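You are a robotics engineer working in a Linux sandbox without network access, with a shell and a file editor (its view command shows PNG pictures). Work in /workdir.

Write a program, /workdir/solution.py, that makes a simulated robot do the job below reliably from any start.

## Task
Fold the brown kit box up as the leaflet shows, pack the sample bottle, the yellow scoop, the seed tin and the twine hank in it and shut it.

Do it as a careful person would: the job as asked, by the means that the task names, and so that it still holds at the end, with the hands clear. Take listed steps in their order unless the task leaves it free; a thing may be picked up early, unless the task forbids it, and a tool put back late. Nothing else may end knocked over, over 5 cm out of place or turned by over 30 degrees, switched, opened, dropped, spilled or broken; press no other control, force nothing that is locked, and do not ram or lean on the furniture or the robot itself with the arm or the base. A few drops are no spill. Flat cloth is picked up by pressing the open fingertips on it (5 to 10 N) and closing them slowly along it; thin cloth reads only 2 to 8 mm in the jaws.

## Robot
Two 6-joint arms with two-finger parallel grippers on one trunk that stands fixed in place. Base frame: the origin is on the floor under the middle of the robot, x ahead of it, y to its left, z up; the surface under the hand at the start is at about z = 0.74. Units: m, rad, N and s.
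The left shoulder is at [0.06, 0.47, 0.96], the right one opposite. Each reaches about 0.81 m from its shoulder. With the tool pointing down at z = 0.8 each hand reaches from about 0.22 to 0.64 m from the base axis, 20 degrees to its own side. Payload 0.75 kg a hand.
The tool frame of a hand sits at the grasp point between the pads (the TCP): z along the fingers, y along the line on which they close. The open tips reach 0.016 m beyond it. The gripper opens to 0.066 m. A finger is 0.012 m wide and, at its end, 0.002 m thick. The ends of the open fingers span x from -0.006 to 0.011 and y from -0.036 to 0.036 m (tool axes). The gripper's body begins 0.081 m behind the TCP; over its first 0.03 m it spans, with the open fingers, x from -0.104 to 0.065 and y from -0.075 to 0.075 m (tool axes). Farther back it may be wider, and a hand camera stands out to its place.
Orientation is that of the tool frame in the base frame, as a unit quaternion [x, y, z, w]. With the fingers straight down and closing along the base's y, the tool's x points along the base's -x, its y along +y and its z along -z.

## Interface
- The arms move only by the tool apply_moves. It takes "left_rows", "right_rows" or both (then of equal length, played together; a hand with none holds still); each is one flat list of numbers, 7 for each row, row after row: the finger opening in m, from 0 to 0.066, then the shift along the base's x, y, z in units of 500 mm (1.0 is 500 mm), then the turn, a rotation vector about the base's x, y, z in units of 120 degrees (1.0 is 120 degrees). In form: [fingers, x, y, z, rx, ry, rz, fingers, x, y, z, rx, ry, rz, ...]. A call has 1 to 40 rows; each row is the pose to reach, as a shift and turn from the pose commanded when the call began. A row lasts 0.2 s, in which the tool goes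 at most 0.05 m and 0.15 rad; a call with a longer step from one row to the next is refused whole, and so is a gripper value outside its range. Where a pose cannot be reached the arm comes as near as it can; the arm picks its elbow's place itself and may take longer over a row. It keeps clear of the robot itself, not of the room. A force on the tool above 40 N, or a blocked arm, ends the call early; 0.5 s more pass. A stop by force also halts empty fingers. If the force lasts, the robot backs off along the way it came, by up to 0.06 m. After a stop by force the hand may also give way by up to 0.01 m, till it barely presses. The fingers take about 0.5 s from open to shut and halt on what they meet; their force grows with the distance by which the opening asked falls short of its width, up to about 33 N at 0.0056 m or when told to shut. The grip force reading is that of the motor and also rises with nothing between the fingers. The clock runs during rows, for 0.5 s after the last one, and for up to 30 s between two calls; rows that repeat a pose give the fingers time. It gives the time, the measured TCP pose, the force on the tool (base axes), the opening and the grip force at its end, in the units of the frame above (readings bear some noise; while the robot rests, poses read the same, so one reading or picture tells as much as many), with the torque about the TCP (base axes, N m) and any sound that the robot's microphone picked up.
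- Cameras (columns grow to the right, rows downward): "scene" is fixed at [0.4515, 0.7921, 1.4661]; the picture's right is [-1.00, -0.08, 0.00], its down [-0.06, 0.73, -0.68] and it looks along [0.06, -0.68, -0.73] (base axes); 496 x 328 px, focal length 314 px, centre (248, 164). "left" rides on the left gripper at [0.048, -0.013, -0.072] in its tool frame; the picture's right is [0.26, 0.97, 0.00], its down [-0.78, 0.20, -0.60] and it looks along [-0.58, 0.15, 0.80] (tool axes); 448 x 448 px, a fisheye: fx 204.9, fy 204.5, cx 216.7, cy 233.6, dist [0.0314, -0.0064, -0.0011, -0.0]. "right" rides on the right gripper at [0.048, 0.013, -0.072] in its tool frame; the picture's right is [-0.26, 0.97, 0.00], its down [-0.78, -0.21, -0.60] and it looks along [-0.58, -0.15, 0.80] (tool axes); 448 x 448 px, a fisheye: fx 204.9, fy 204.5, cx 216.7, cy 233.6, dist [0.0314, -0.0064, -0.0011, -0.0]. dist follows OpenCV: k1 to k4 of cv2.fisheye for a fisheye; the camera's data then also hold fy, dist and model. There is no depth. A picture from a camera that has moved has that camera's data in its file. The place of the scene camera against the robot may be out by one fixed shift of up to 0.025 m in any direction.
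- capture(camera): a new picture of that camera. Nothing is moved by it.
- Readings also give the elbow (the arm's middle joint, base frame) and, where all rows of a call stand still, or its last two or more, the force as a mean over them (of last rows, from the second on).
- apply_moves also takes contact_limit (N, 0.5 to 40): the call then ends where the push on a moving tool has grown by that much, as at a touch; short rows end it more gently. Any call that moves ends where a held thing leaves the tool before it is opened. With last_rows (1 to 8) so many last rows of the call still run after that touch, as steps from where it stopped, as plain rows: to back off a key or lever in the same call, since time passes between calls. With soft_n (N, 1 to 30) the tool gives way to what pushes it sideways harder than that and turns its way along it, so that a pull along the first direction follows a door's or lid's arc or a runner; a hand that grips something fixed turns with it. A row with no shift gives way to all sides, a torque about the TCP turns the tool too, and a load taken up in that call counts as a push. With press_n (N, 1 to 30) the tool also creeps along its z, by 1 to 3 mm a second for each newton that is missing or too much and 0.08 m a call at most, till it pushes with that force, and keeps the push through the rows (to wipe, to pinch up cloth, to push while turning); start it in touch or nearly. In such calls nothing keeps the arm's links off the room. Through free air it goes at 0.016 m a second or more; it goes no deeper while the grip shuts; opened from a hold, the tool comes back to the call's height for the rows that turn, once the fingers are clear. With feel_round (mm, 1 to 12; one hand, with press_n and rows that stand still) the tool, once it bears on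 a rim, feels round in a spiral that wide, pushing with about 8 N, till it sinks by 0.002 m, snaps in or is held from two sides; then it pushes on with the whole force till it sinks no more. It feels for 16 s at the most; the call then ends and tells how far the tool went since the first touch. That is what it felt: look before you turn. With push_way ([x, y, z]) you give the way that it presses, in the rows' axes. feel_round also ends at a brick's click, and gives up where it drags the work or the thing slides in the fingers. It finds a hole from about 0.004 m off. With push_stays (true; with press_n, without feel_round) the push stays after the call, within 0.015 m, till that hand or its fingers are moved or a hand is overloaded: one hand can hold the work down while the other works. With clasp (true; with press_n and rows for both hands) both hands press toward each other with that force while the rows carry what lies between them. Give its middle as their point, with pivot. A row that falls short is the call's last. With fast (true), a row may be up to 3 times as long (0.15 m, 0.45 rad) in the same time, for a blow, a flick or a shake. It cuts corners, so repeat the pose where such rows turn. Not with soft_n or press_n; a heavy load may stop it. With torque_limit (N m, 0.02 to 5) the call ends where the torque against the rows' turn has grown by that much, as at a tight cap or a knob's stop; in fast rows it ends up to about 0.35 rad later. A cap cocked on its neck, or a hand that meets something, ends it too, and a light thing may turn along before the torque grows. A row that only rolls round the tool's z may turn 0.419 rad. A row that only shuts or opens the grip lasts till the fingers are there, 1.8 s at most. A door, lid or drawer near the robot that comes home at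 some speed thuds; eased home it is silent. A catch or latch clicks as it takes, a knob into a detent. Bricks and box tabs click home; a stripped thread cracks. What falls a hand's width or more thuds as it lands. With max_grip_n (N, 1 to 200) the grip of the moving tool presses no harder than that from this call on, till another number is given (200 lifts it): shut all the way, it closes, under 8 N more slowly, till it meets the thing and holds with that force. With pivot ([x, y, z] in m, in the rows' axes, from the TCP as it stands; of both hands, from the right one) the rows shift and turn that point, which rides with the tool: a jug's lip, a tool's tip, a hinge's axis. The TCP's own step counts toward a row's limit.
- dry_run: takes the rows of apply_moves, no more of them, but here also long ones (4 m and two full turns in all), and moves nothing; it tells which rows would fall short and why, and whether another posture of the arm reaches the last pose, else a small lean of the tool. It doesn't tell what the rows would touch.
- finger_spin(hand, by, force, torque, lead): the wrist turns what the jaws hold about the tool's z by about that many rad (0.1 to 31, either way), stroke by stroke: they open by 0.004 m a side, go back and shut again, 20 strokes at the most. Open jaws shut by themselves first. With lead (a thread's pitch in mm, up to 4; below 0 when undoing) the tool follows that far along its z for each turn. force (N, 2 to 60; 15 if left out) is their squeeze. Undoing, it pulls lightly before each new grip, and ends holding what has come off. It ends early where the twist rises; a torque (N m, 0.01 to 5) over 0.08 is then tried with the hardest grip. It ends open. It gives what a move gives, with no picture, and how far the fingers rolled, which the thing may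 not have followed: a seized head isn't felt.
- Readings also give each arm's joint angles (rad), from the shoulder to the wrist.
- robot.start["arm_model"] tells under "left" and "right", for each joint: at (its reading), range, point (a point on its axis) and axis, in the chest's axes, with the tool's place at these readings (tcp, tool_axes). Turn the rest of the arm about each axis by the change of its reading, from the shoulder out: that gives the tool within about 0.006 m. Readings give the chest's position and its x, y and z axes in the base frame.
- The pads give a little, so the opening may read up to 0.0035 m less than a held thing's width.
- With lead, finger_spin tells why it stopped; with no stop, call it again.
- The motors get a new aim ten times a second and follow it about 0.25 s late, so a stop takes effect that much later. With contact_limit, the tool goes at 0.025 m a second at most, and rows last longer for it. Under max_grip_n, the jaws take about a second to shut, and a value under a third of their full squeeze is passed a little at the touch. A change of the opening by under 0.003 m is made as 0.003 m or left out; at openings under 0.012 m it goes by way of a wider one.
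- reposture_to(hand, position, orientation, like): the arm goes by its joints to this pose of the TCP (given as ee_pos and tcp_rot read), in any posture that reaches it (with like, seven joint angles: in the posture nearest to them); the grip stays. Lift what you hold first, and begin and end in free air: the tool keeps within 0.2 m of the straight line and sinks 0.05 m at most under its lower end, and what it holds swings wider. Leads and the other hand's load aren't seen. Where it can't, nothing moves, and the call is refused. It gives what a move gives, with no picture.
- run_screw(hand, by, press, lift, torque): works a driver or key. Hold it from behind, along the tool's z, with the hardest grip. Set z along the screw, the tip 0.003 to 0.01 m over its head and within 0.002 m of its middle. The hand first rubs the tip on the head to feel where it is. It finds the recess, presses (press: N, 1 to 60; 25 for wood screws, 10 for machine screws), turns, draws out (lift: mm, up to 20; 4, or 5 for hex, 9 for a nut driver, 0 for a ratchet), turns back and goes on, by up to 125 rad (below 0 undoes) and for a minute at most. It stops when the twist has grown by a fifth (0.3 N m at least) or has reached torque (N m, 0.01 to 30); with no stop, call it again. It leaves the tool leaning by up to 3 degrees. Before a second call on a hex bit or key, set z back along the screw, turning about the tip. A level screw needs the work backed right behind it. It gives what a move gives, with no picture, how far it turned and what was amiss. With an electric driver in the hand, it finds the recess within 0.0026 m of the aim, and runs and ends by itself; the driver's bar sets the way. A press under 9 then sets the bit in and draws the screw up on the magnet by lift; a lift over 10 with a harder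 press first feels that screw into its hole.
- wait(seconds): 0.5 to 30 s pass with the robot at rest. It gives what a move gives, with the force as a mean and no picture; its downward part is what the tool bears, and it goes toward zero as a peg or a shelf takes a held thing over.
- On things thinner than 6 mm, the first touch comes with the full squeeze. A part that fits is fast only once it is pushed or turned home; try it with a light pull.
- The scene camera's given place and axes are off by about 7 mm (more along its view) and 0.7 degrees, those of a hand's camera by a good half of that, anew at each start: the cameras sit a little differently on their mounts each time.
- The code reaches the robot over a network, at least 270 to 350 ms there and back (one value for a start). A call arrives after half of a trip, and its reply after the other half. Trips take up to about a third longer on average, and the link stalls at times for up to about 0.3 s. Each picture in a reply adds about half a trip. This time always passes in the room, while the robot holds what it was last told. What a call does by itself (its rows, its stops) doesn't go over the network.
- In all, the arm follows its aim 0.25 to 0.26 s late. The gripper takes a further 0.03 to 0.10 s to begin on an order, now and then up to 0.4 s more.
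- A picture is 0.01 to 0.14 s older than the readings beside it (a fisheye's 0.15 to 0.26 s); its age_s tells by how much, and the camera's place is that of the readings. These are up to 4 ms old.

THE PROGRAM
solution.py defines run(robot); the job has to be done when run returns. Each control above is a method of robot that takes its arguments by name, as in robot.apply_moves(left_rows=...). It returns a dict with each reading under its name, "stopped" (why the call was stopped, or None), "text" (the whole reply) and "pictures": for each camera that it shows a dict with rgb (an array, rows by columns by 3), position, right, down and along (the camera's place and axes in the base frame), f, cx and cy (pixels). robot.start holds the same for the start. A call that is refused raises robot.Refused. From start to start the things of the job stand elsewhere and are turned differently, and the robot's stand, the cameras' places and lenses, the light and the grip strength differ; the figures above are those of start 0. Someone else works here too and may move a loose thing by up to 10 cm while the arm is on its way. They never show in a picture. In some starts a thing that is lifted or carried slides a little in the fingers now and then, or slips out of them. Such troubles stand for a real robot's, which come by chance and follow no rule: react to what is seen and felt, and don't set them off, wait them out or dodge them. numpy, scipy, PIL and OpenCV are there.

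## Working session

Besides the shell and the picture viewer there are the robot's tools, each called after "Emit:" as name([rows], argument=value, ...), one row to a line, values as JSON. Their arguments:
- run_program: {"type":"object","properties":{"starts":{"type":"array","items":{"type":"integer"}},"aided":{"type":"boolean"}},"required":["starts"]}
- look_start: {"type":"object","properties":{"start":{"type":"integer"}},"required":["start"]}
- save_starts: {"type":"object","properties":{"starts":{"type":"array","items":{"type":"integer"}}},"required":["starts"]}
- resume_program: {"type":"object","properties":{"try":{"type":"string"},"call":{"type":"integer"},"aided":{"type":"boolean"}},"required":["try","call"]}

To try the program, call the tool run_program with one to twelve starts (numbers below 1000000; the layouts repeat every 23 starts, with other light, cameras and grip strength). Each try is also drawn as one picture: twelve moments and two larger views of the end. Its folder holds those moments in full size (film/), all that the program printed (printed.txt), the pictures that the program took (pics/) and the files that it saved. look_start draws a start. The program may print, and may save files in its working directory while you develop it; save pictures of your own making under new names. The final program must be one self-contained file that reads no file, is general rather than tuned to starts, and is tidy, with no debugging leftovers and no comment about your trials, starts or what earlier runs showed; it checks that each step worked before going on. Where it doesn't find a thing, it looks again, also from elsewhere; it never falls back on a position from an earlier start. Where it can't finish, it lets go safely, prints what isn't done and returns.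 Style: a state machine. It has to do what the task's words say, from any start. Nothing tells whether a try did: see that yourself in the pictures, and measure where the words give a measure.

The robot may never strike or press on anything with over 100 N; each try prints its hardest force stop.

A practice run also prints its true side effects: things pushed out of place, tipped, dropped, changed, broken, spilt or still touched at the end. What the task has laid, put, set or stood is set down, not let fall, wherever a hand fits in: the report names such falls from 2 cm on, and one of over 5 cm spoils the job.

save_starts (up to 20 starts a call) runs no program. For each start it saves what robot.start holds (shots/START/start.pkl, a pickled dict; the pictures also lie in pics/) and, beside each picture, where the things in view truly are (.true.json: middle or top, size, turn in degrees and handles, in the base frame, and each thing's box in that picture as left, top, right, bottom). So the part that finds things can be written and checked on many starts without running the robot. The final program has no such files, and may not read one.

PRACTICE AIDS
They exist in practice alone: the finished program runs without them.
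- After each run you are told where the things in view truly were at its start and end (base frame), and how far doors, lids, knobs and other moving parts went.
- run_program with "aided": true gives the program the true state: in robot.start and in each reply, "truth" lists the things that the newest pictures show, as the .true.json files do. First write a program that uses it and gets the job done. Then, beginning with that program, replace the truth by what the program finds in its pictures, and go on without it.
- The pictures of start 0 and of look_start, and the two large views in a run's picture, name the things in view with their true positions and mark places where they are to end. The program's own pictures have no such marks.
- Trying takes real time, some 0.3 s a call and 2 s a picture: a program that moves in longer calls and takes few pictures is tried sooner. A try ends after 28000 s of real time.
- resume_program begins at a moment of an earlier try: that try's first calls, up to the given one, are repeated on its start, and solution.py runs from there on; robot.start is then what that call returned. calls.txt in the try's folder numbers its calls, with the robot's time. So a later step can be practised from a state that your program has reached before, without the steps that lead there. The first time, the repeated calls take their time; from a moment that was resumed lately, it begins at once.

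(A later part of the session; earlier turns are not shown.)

View /tmp/m087e.png

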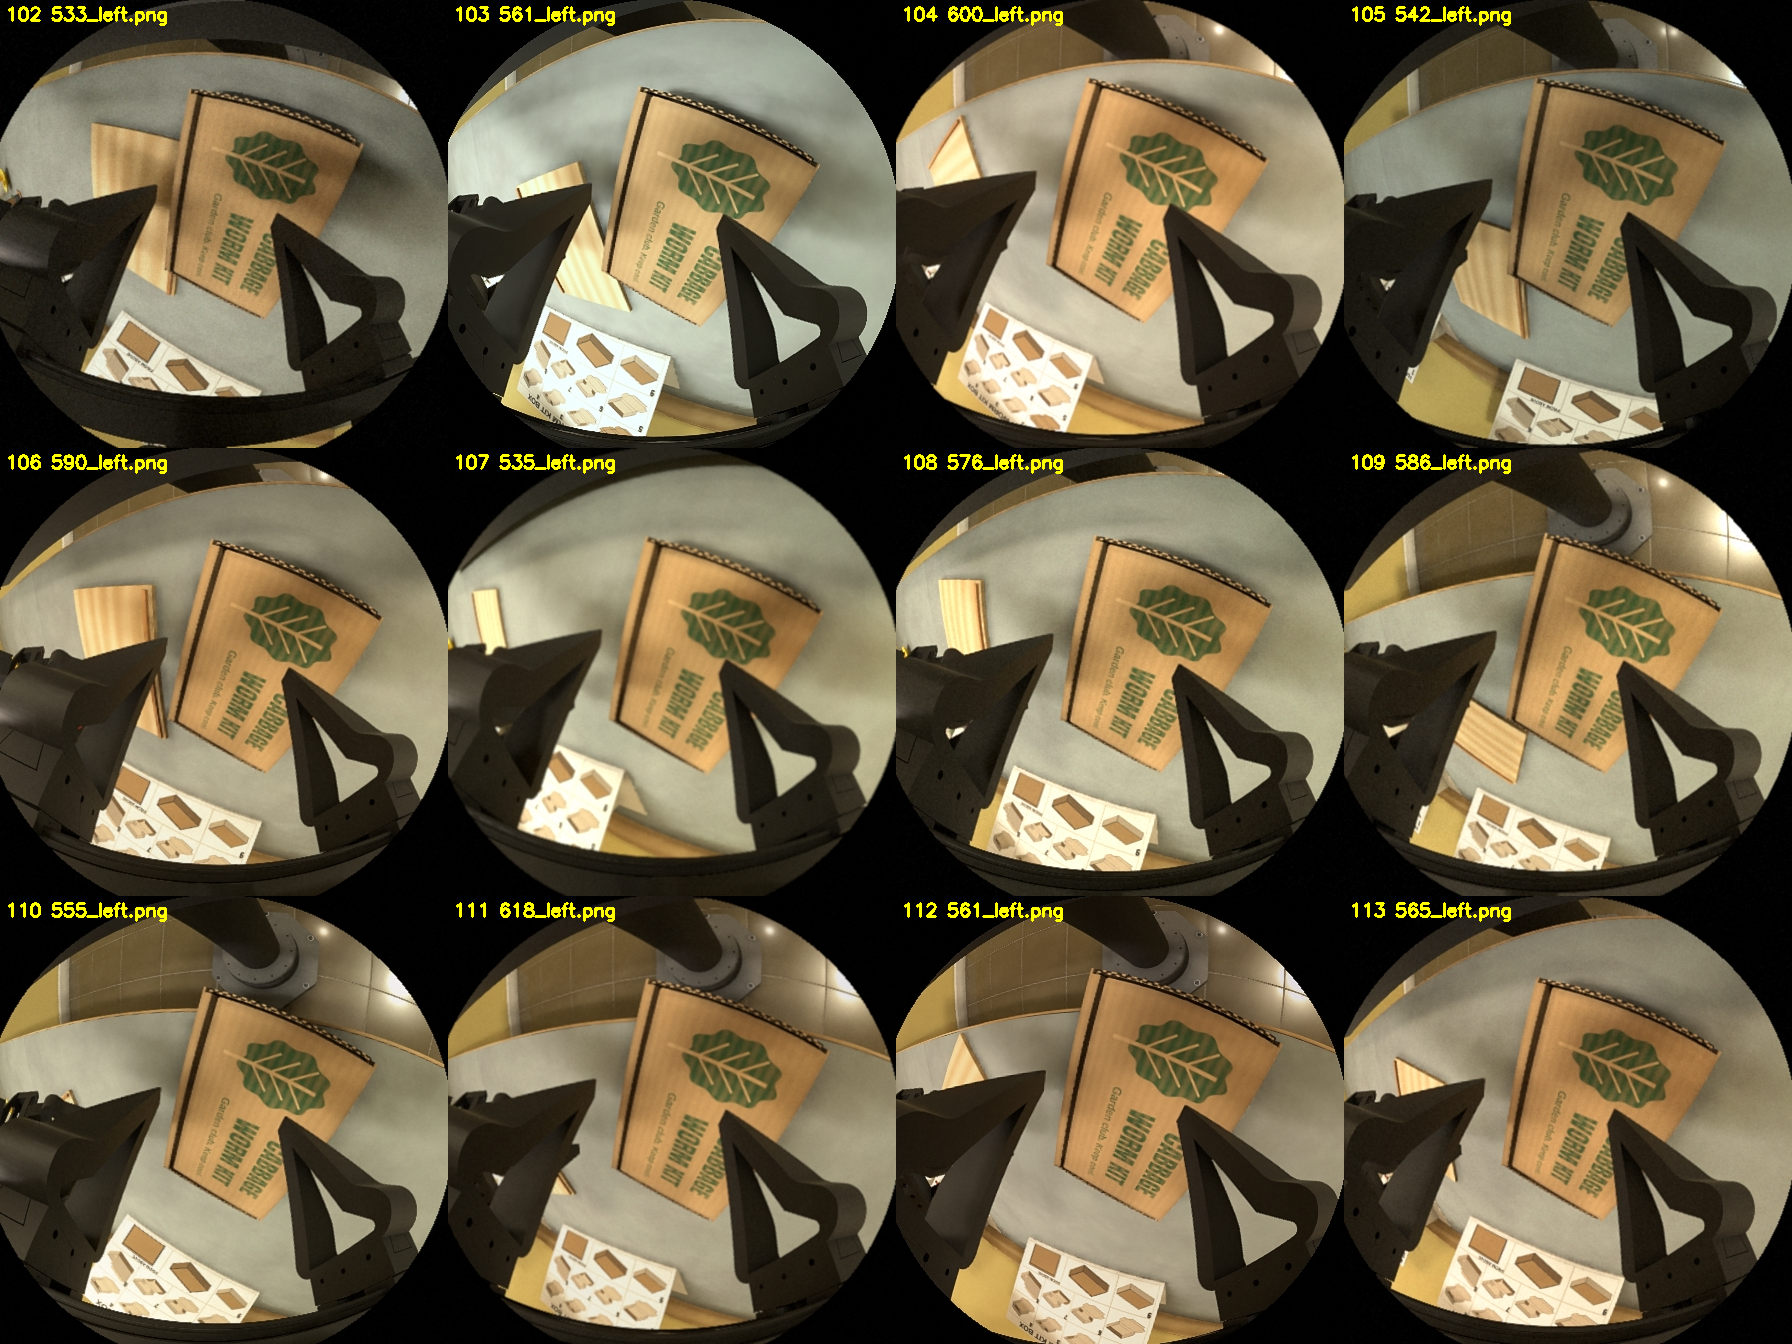

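```bash
cd /workdir; for s in $(seq 102 113); do echo -n "$s: "; ls runs/087_start$s/pics | grep png | sed 's/_left.png/L/;s/_right.png/R/;s/_scene.png/S/' | tail -62 | tr '\n' ' '; echo; done; grep -n "def " src/f_*.py src/e_*.py | head -80
```

```text
102: 317L 320L 322L 326L 336L 338L 346L 348L 351L 356R 360L 363L 373L 375L 381L 383L 387L 393L 395L 397L 403L 404L 410L 411L 413L 418L 419L 425L 426L 429L 434L 435L 441L 442L 445L 452L 455L 465L 466L 468L 475L 476L 482L 483L 485L 486L 488L 491L 497R 500L 505R 507R 510L 512R 514R 516R 518R 521R 523R 526R 532R 533L 
103: 323L 326L 337L 339L 347L 349L 353L 358R 361L 364L 375L 377L 382L 384L 389L 394L 396L 399L 401L 403L 409L 410L 417L 418L 422R 424R 429R 439L 444L 445L 451L 452L 456R 462R 471L 476L 477L 484L 485L 489R 494R 503L 509L 510L 516L 517L 519L 520L 525R 528L 533R 536R 539L 541R 543R 545R 547R 549R 551R 554R 560R 561L 
104: 351L 360L 362L 365L 371R 374L 377L 388L 390L 395L 397L 401L 407R 409R 415R 424L 429L 430L 437L 438L 442R 447R 457L 462L 463L 469L 470L 474R 479R 489L 494L 495L 501L 502L 507R 512R 521L 534L 535L 537L 539L 544L 545L 551L 552L 554L 555L 558L 561L 566R 569L 574R 576R 579L 581R 584R 586R 588R 590R 593R 599R 600L 
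105: 306L 309L 317L 319L 323L 328R 331L 334L 345L 347L 353L 355L 360L 365L 367L 373L 375L 385L 386L 389L 391L 396L 397L 403L 404L 408R 414R 423L 429L 430L 436L 437L 441R 446R 456L 461L 462L 468L 469L 471L 476L 484L 489L 490L 496L 497L 499L 500L 505R 509L 514R 516R 519L 521R 523R 525R 527R 529R 532R 535R 541R 542L 
106: 368L 371L 377L 379L 383L 389R 393L 401L 402L 404L 406L 412L 413L 419L 420L 423L 425L 431L 435L 446L 447L 450L 457L 458L 464L 465L 469R 474R 484L 489L 490L 496L 497L 499L 501R 506L 508L 512R 517R 527L 532L 533L 539L 540L 542L 543L 545L 548L 553R 557L 562R 564R 567L 569R 571R 573R 575R 577R 579R 582R 589R 590L 
107: 284L 286L 289L 300L 302L 311L 316L 319L 324R 327L 331L 341L 343L 349L 351L 355L 360R 363R 368R 377L 383L 384L 390L 391L 395R 401R 410L 415L 416L 423L 424L 428R 433R 443L 448L 449L 455L 456L 460R 466R 475L 480L 481L 487L 488L 491L 492L 497R 500L 505R 507R 510L 512R 515R 517R 519R 521R 523R 525R 528R 534R 535L 
108: 326L 328L 338L 342L 345L 350R 354L 357L 367L 369L 375L 377L 381L 387R 389R 394R 404L 409L 410L 417L 418L 422R 427R 437L 442L 443L 449L 450L 454R 460R 469L 474L 475L 481L 482L 487R 492R 501L 513L 514L 516L 518L 523L 524L 530L 531L 533L 534L 540R 543L 548R 550R 553L 555R 557R 559R 561R 564R 566R 569R 575R 576L 
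109: 347R 350L 353L 364L 366L 372L 374L 379L 384R 389L 393R 398R 408L 413L 414L 420L 421L 423L 428R 433R 442L 448L 449L 455L 456L 460R 462R 470L 471L 473L 477R 479R 484R 494L 499L 500L 506L 507L 511R 517R 526L 528L 533L 534L 540L 541L 544L 545L 550R 553L 558R 560R 563L 565R 567R 569R 572R 574R 576R 579R 585R 586L 
110: 307L 309L 312L 322L 325L 333L 335L 339L 344R 347L 350L 361L 363L 368L 370L 375L 380R 382R 385R 390R 399L 405L 406L 412L 413L 417R 422R 432L 437L 438L 444L 445L 450R 455R 464L 469L 470L 477L 478L 482R 487R 497L 502L 503L 509L 510L 512L 513L 518R 521L 527R 529R 532L 534R 536R 538R 540R 542R 544R 547R 554R 555L 
111: 409L 414L 415L 421L 422L 427R 432R 441L 447L 448L 454L 455L 459R 464R 474L 479L 480L 486L 487L 492R 497R 506L 511L 512L 519L 520L 522L 523L 528R 531L 536R 538R 542L 544R 546R 548R 550R 552R 554R 556R 558R 564L 565L 567L 571L 576R 579L 584R 586R 589L 591R 593R 595R 597R 599R 602R 604R 606R 608R 611R 617R 618L 
112: 311L 314L 316L 319L 330L 332L 341L 343L 346L 351R 355L 358L 368L 370L 377L 379L 383L 389R 391R 396R 406L 411L 412L 418L 419L 424R 429R 438L 444L 445L 451L 452L 456R 461R 471L 476L 477L 483L 484L 488R 494R 503L 508L 509L 515L 516L 518L 519L 525R 528L 533R 535R 538L 540R 542R 544R 546R 549R 551R 554R 560R 561L 
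113: 321L 323L 331L 333L 342L 344L 347L 353R 356L 359L 370L 372L 377L 379L 383L 389R 391R 397R 406L 411L 412L 419L 420L 424R 429R 439L 444L 445L 451L 452L 456R 461R 471L 473L 478L 479L 485L 486L 491R 496R 505L 511L 512L 518L 519L 521L 522L 527R 530L 535R 538R 541L 543R 545R 547R 549R 551R 553R 555R 558R 564R 565L 
src/f_goods.py:9:def slab(x0, x1, y0, y1):
src/f_goods.py:13:def oval(x, y, rx, ry):
src/f_goods.py:17:def tones(rgb):
src/f_goods.py:23:def outlines(image, scale):
src/f_goods.py:29:def sampled(view, eye, flat, z):
src/f_goods.py:38:    def __init__(self, length, width, height, parts, grip=0, column=0, sure=0.57):
src/f_goods.py:43:    def painted(self, ground, slope, scale):
src/f_goods.py:54:    def match(self, view, eye, place, reach, scale):
src/f_goods.py:80:    def find(self, view, eye, near, reach, turn=180):
src/f_goods.py:98:    def find(self, view, eye, near, reach, turn=180):
src/f_goods.py:130:def find_board(cell):
src/f_goods.py:145:    def aim(self, good, place, up=0, grip=None, rows=1):
src/f_goods.py:150:    def strain(self, arm, good, place):
src/f_goods.py:166:    def __init__(self, cell):
src/f_goods.py:171:    def in_box(self, points):
src/f_goods.py:174:    def floor_at(self, centre):
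src/f_goods.py:180:    def from_box(self, local):
src/f_goods.py:183:    def stowed(self, name, local):
src/f_goods.py:192:    def forget(self, name):
src/f_goods.py:196:    def spot(self, view, name, near, reach, turn=180):
src/f_goods.py:213:    def missing(self):
src/f_goods.py:216:    def search(self):
src/f_goods.py:233:    def slots(self, name):
src/f_goods.py:241:    def straight_grasp(self, name, place):
src/f_goods.py:248:    def plan(self, name):
src/f_goods.py:257:    def relay_place(self, name, arm, grasp):
src/f_goods.py:277:    def next_good(self):
src/f_goods.py:287:    def holds(self, arm, name):
src/f_goods.py:293:    def hover(self, name):
src/f_goods.py:312:    def pick(self, name, arm, grasp):
src/f_goods.py:323:    def slid(self, name, arm, grasp, place):
src/f_goods.py:332:    def put(self, name, arm, grasp, place):
src/f_goods.py:349:    def take_to(self, name, arm, grasp, place):
src/f_goods.py:360:    def all_in(self):
src/f_goods.py:370:    def move_one(self):
src/e_lid.py:10:def lid_point(back, lid, s, off=THICK / 2):
src/e_lid.py:15:def flap_point(back, lid, flap, s, off=THICK / 2):
src/e_lid.py:19:def slope(box):
src/e_lid.py:24:def raise_back(cell):
src/e_lid.py:29:    def hold(cut, back, gap, up=0, rows=1, pull=0):
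src/e_lid.py:52:    def __init__(self, cell):
src/e_lid.py:60:    def angles(self):
src/e_lid.py:63:    def look(self, arm, expected=None, rocking=False):
src/e_lid.py:73:    def pushing(self, back, lid, clear=0, up=0, rows=1):
src/e_lid.py:86:    def poke(self, point, push=0, down=0, rows=1, tilt=44):
src/e_lid.py:89:    def behind(self, way, u, z, push=0, rows=1):
src/e_lid.py:95:    def push_over(self):
src/e_lid.py:98:        def ready():
src/e_lid.py:114:    def land(self):
src/e_lid.py:126:    def back_up(self):
src/e_lid.py:137:    def bearing_point(self):
src/e_lid.py:142:    def squeeze(self, opening, flap, down):
src/e_lid.py:162:    def bend_in(self, spare):
src/e_lid.py:173:    def sink(self):
src/e_lid.py:183:    def tuck(self):
src/e_lid.py:196:    def press(self):
src/e_lid.py:199:        def on(opening, down=0, rows=1):
src/e_lid.py:214:    def shut(self):
```

View /workdir/runs/087_start111/pics/523_left.png

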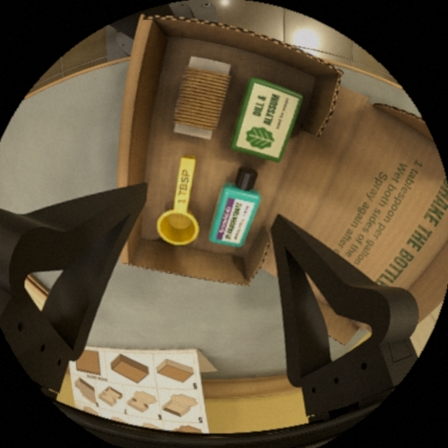

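```bash
cd /workdir; sed -n 285,400p src/f_goods.py
```

```text
        raise Trouble('no good can be moved')

    def holds(self, arm, name):
        if not -9 < arm.gap - GOODS[name].width < 10:
            self.held = None
            self.forget(name)
            raise Trouble(f'the {name} is not in the jaws')

    def hover(self, name):
        """Brings a hand over a good and looks whether it still lies there."""
        for _ in range(4):
            strain, arm, grasp, final = self.plan(name)
            if strain == math.inf:
                break
            self.cell.take_over(arm)
            near = self.places.pop(name)
            arm.travel(grasp.aim(GOODS[name], near, 65, OPEN), self.cell.clear_height(arm))
            view = self.cell.view(arm)
            if not (self.spot(view, name, near, 35, 12) or self.spot(view, name, near, 130)) or name in self.packed:
                break
            place = self.places[name]
            if abs(place.centre - near.centre) < 16 and abs(wrap(place.yaw - near.yaw)) < 15 and \
                    grasp.strain(arm, GOODS[name], place) < math.inf:
                return arm, grasp, final
        self.forget(name)
        raise Trouble(f'the {name} is not where a hand can take it')

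    def pick(self, name, arm, grasp):
        good, place = GOODS[name], self.places[name]
        inside = place.floor == TABLE + THICK
        self.repicks[name] += inside
        opening = good.width + (9 if inside else 22 + abs(grasp.skew))
        arm.go(grasp.aim(good, place, 45, opening), grasp.aim(good, place, 12), grasp.aim(good, place, rows=3), HOLD, speed=16)
        arm.go(Aim(grip=0), HOLD, grip_n=10)
        self.holds(arm, name)
        arm.go(grasp.aim(good, place, TABLE + self.CARRY - place.floor), speed=15)
        self.holds(arm, name)

    def slid(self, name, arm, grasp, place):
        """How far along the jaws a held good lies from where it should, with the hand over this place."""
        good, view = GOODS[name], self.cell.view(arm)
        shift = arm.pose()[0] - grasp.aim(good, place).p
        held = Place(place.centre + complex(*shift[:2]), place.yaw, place.floor + shift[2])
        likeness, seen = good.find(view, self.box.eye(view, self.box.x), held, 16, 0)
        along = ((seen.centre - held.centre) / spin(place.yaw)).real
        return along if likeness > good.sure and abs(along) > 7 else 0

    def put(self, name, arm, grasp, place):
        """Sets the held good down; the place is asked for anew once the hand is over it."""
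        good = GOODS[name]
        arm.travel(grasp.aim(good, place(), TABLE + self.CARRY - place().floor, 0), 0)
        self.holds(arm, name)
        if place().floor == TABLE + THICK:
            self.cell.look(arm)
        along = self.slid(name, arm, grasp, place())
        aimed = place()._replace(centre=place().centre - spin(place().yaw) * along)
        arm.go(grasp.aim(good, aimed, 50), grasp.aim(good, aimed, 24), speed=14)
        arm.go(grasp.aim(good, aimed, 6, rows=3), grasp.aim(good, aimed, -2.5, rows=3), HOLD)
        self.holds(arm, name)
        self.places[name], self.last_seen[name], self.held = place(), place().centre, None
        arm.go(grasp.aim(good, aimed, -1.5, arm.gap + 6), HOLD, grip_n=FULL_GRIP)
        arm.go(grasp.aim(good, aimed, 22, rows=3), grasp.aim(good, aimed, 75), speed=18)
        arm.go(Aim(grip=OPEN), HOLD)

    def take_to(self, name, arm, grasp, place):
        """Moves a good; if that fails while it is held, it is set down where it came from."""
        source, self.held = self.places[name], name
        self.pick(name, arm, grasp)
        try:
            self.put(name, arm, grasp, place)
        except Trouble:
            if self.held:
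                self.put(name, arm, grasp, lambda: source)
            raise

    def all_in(self):
        """A last look at all the goods together."""
        left = self.cell.left
        left.travel(left.aim._replace(p=self.box.world((0, 0, 110)), grip=OPEN), 0)
        self.cell.look(left)
        view = self.cell.view(left)
        for name, local in list(self.packed.items()):
            self.spot(view, name, self.from_box(local), 30, 12)
        return len(self.packed) == len(GOODS)

    def move_one(self):
        name = self.next_good()
        arm, grasp, final = self.hover(name)
        if final:
            flip = np.argmin([grasp.strain(arm, GOODS[name], slot) for slot in self.slots(name)])
            self.take_to(name, arm, grasp, lambda: self.slots(name)[flip])
            self.cell.look(arm)
            self.spot(self.cell.view(arm), name, self.places[name], 30, 12)
        elif relay := self.relay_place(name, arm, grasp):
            self.take_to(name, arm, grasp, lambda: relay)
```

```bash
cd /workdir; cat > /tmp/mont3.py <<'E'
import glob,os,cv2,numpy as np,sys
def mk(spec,out):
    rows=[]
    for s,a,b in spec:
        fs=[f for f in sorted(glob.glob(f'runs/087_start{s}/pics/*.png')) if a<=int(os.path.basename(f)[:3])<=b]
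        ims=[]
        for f in fs:
            im=cv2.resize(cv2.imread(f),(224,224),interpolation=cv2.INTER_AREA); cv2.putText(im,f'{s} {os.path.basename(f)[:5]}',(3,14),0,0.45,(0,255,255),1); ims.append(im)
        while len(ims)%8: ims.append(np.zeros((224,224,3),np.uint8))
        rows+= [np.hstack(ims[i:i+8]) for i in range(0,len(ims),8)]
    cv2.imwrite(out,np.vstack(rows))
mk([(102,397,486),(106,401,465)],'/tmp/a.png')
mk([(109,398,541),(106,484,540)],'/tmp/b.png')
mk([(104,521,552),(108,501,531),(105,373,404),(105,456,497)],'/tmp/c.png')
E
python3 /tmp/mont3.py
```

```text
(no output)
```

View /tmp/a.png

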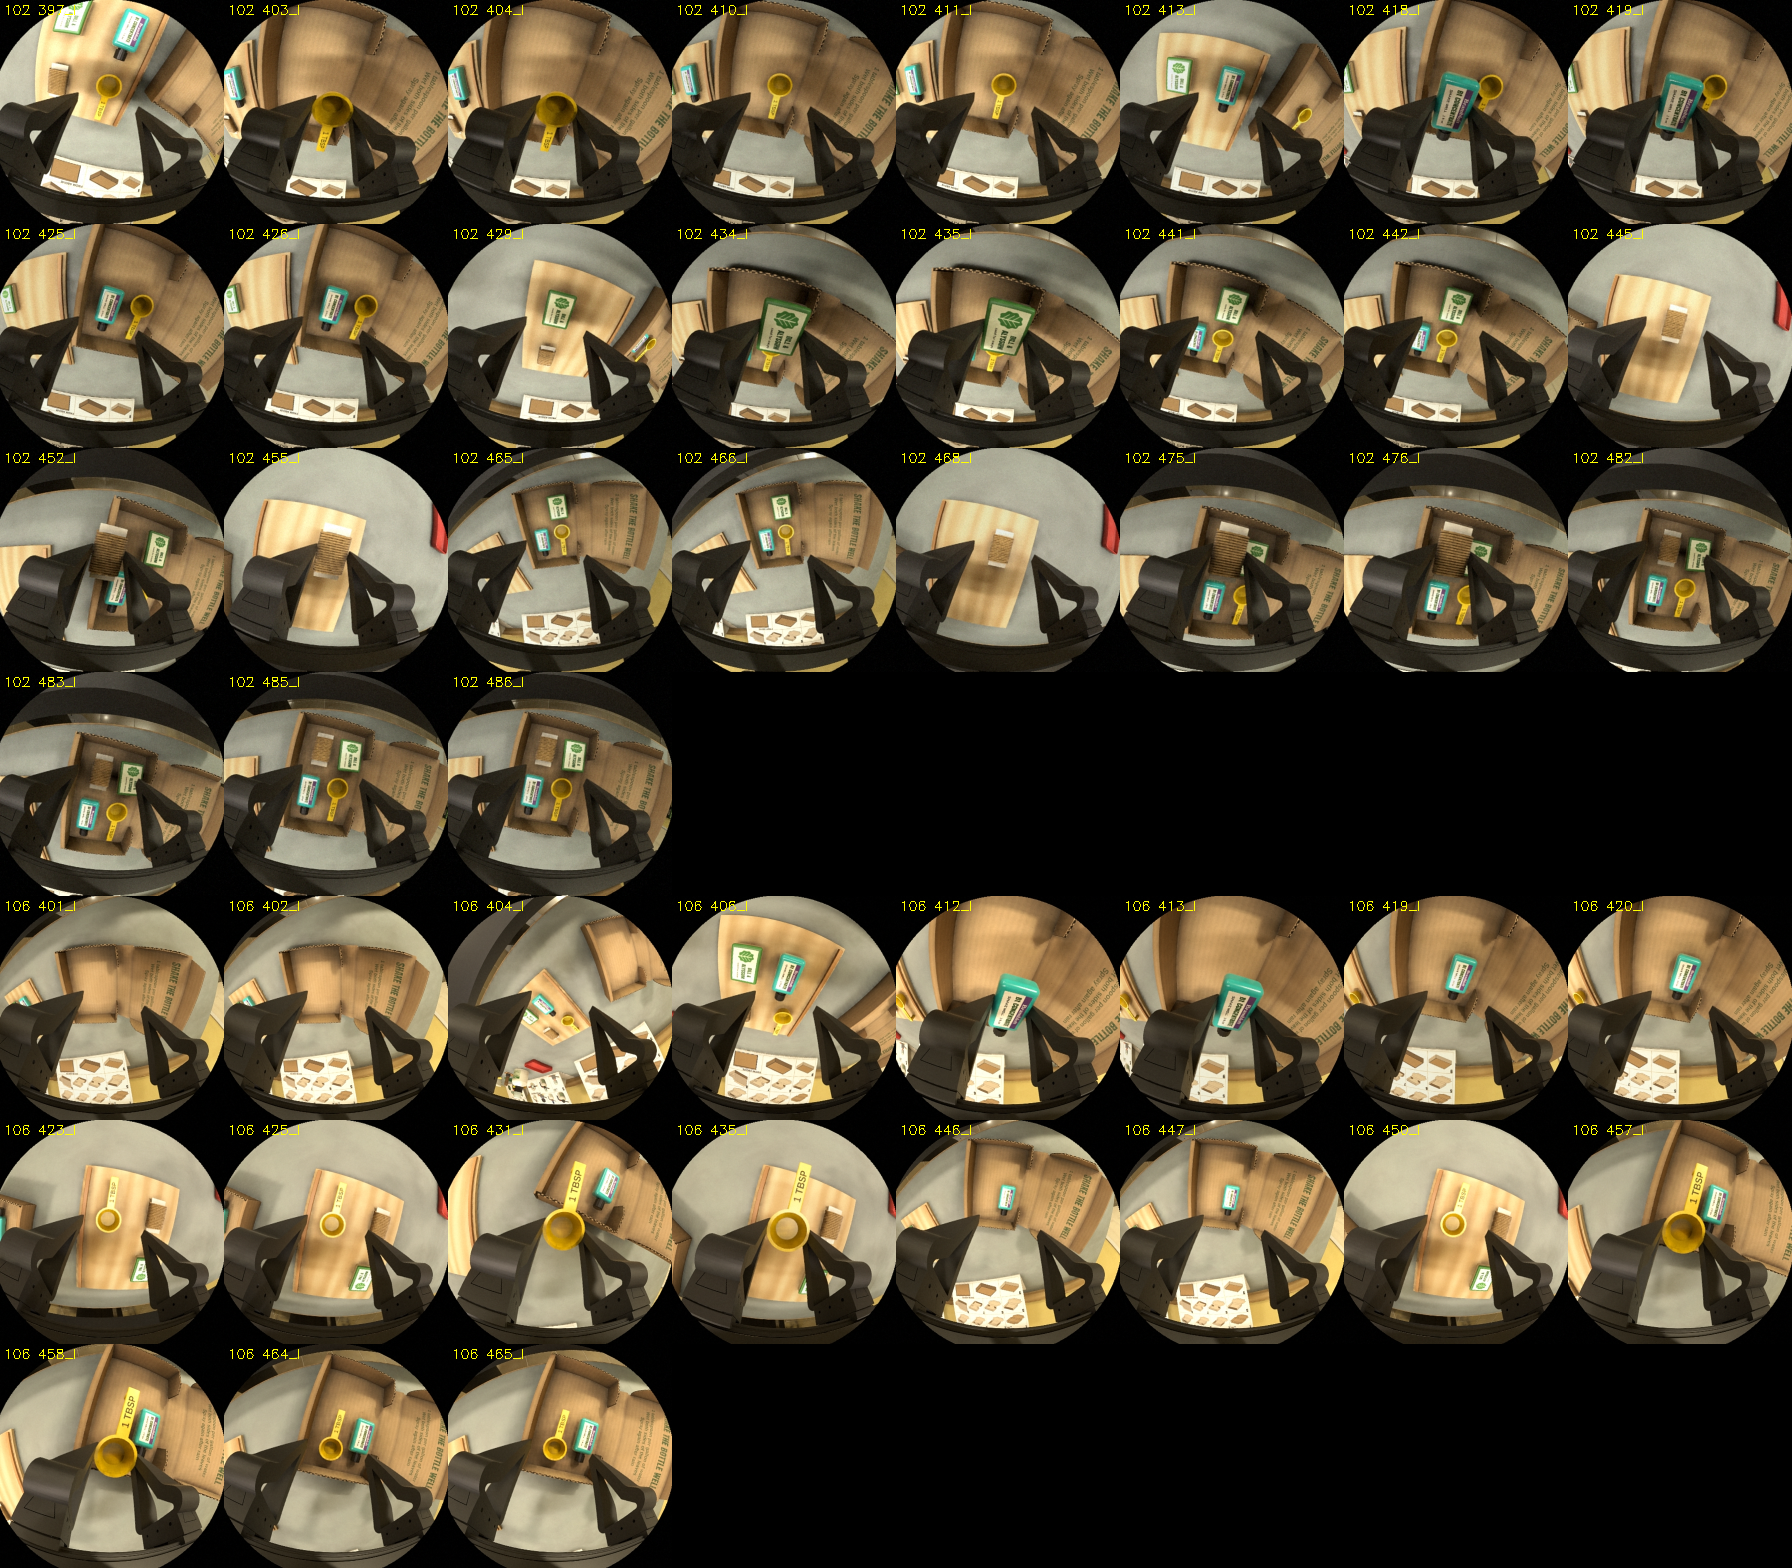

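View /tmp/b.png

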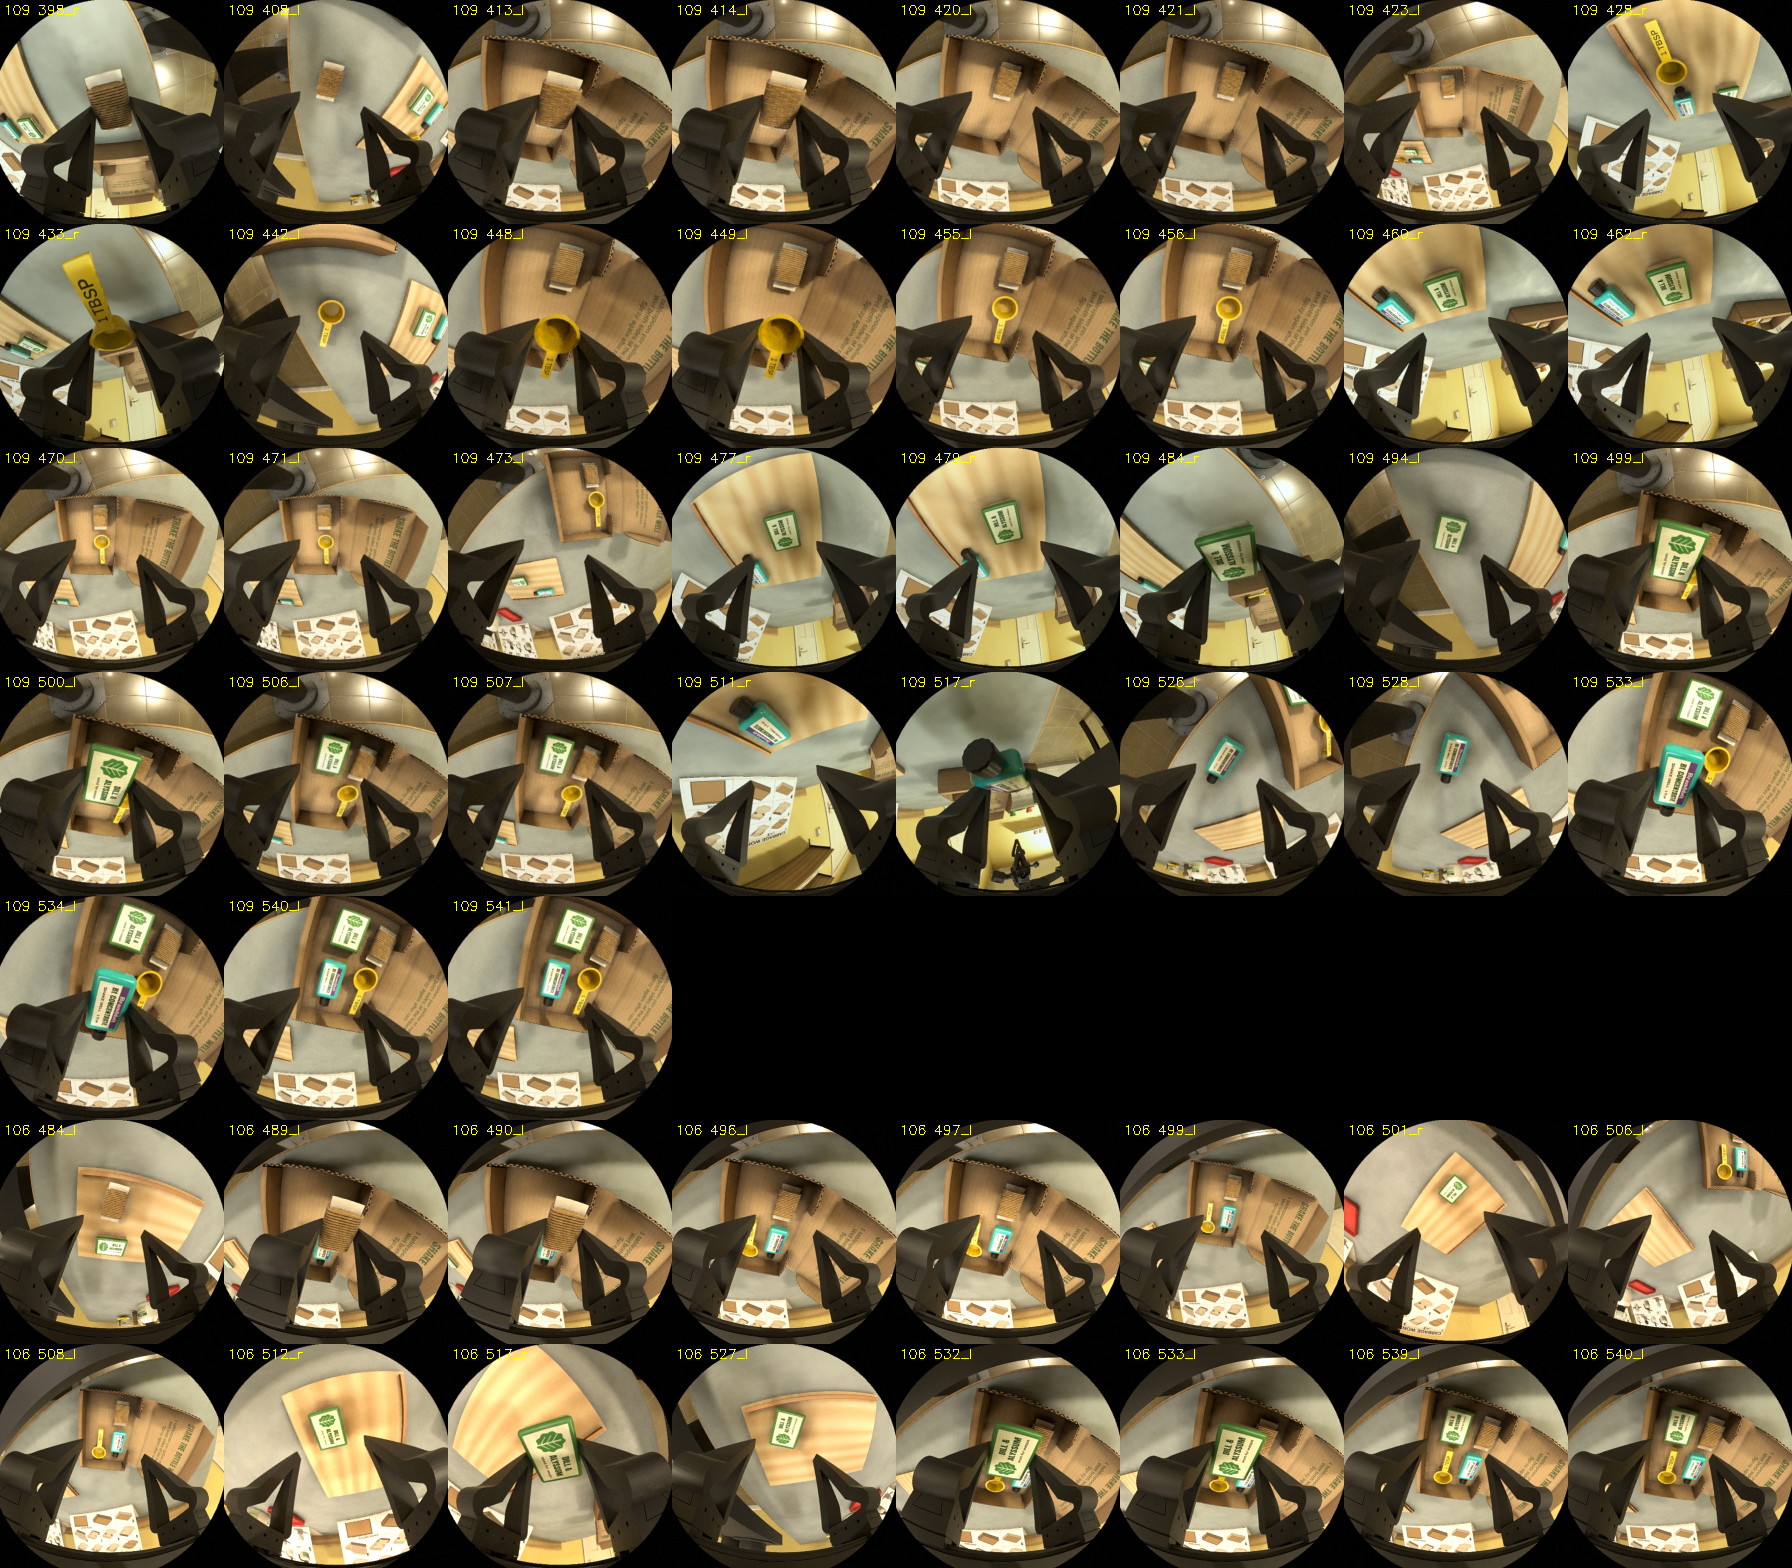

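View /tmp/c.png

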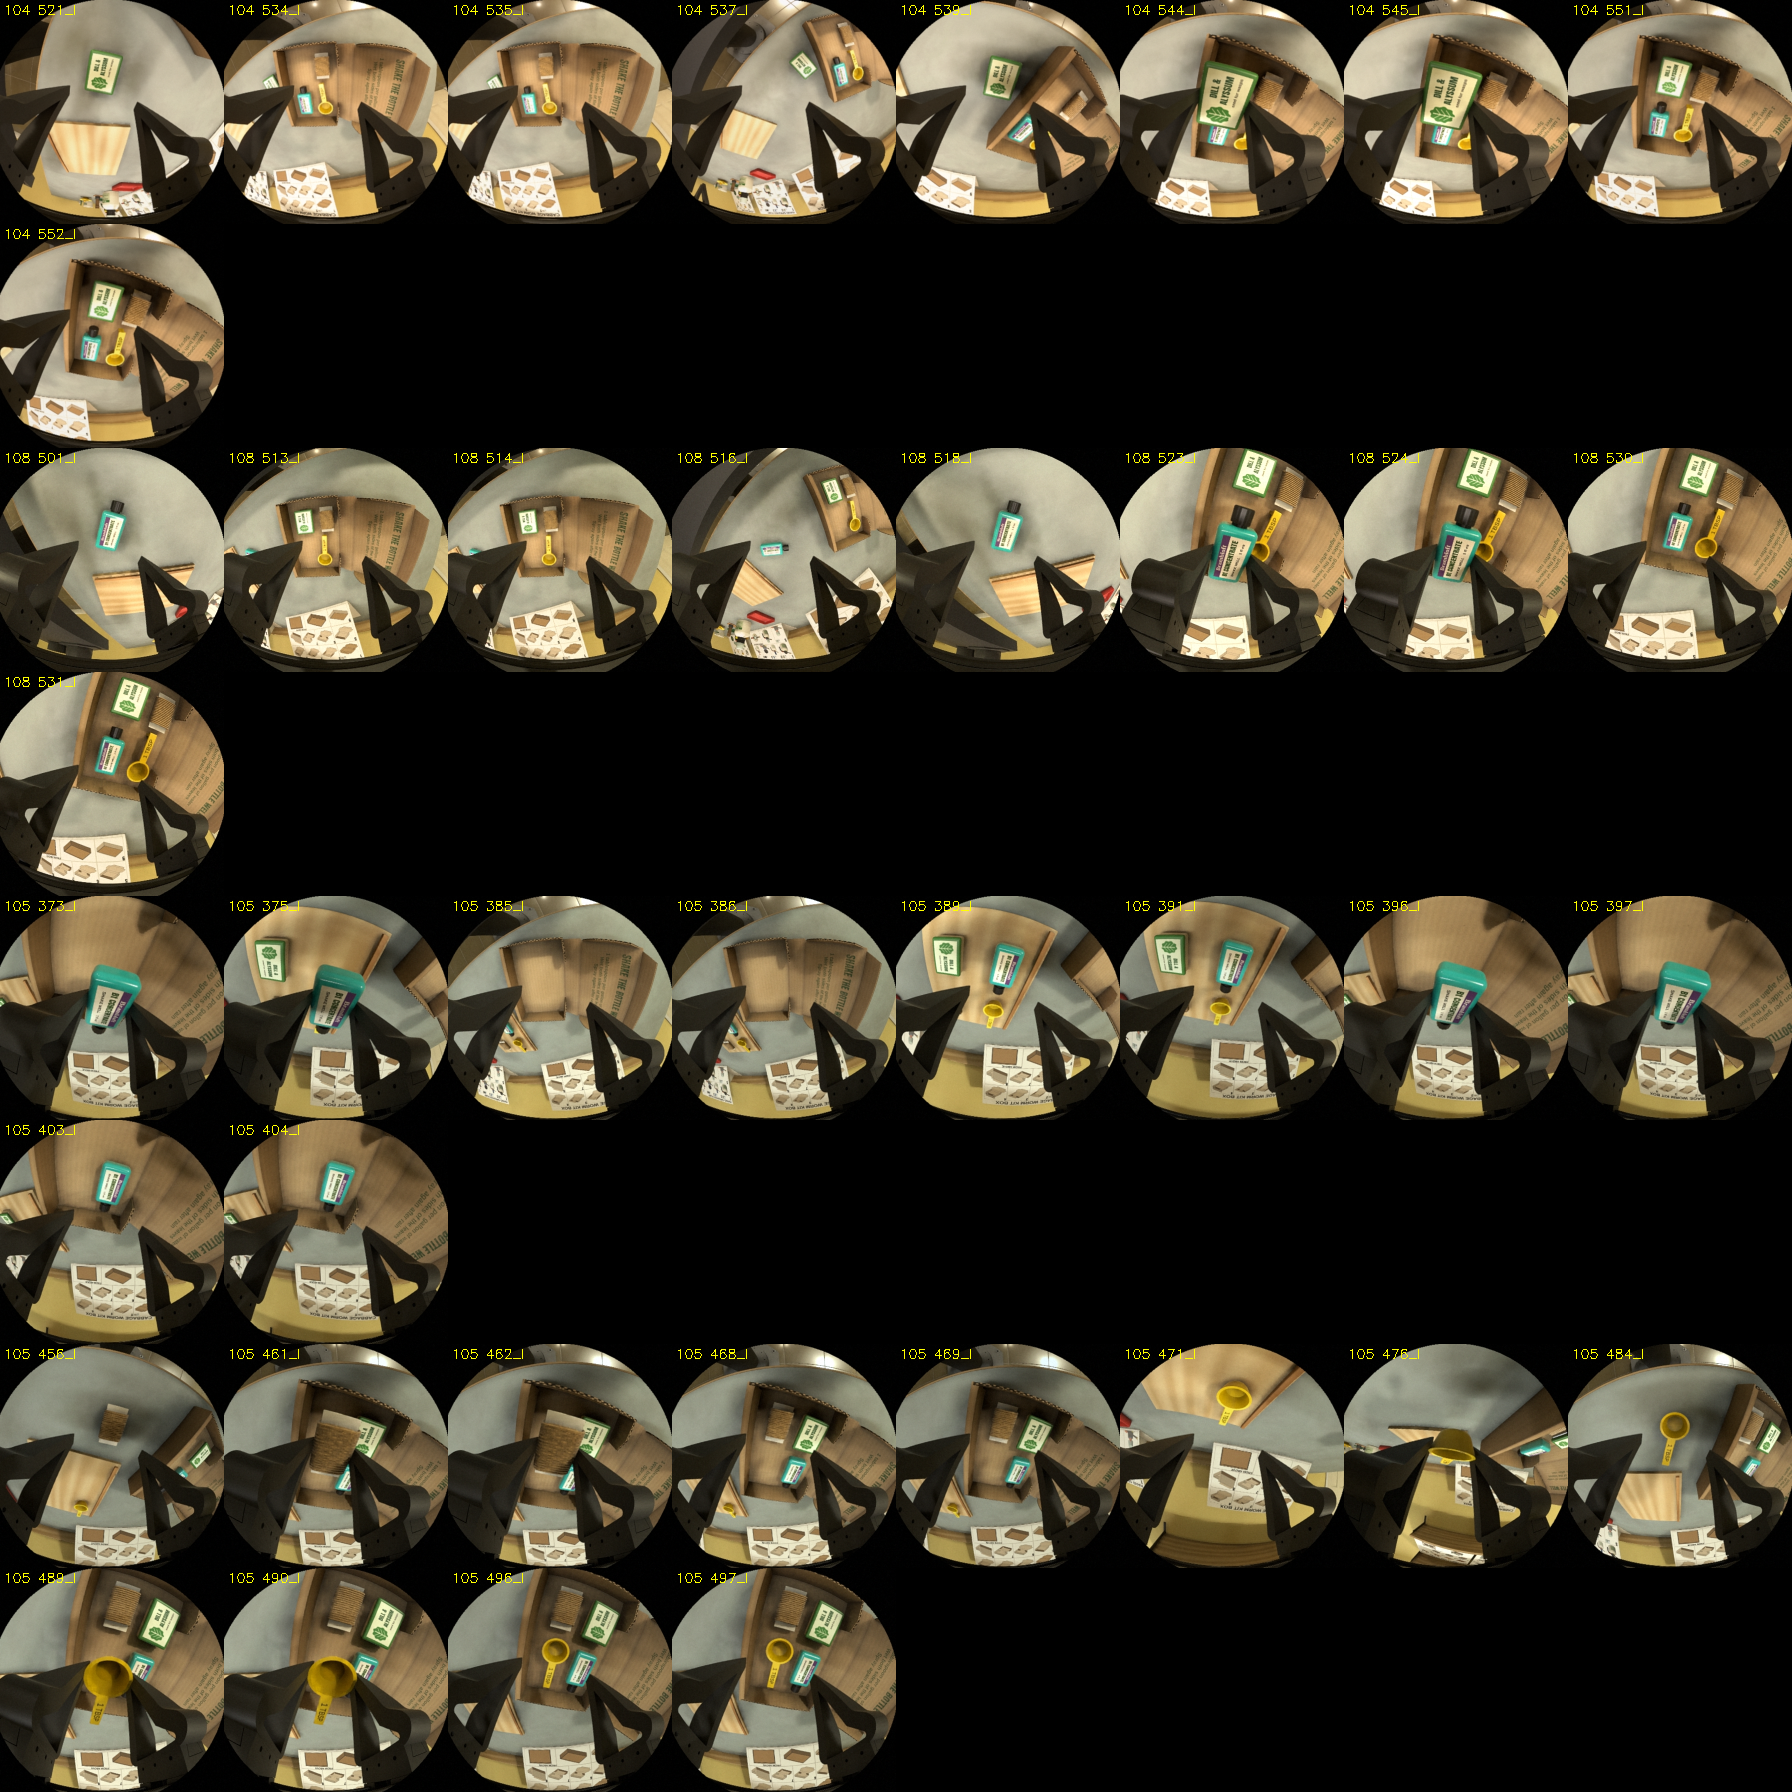

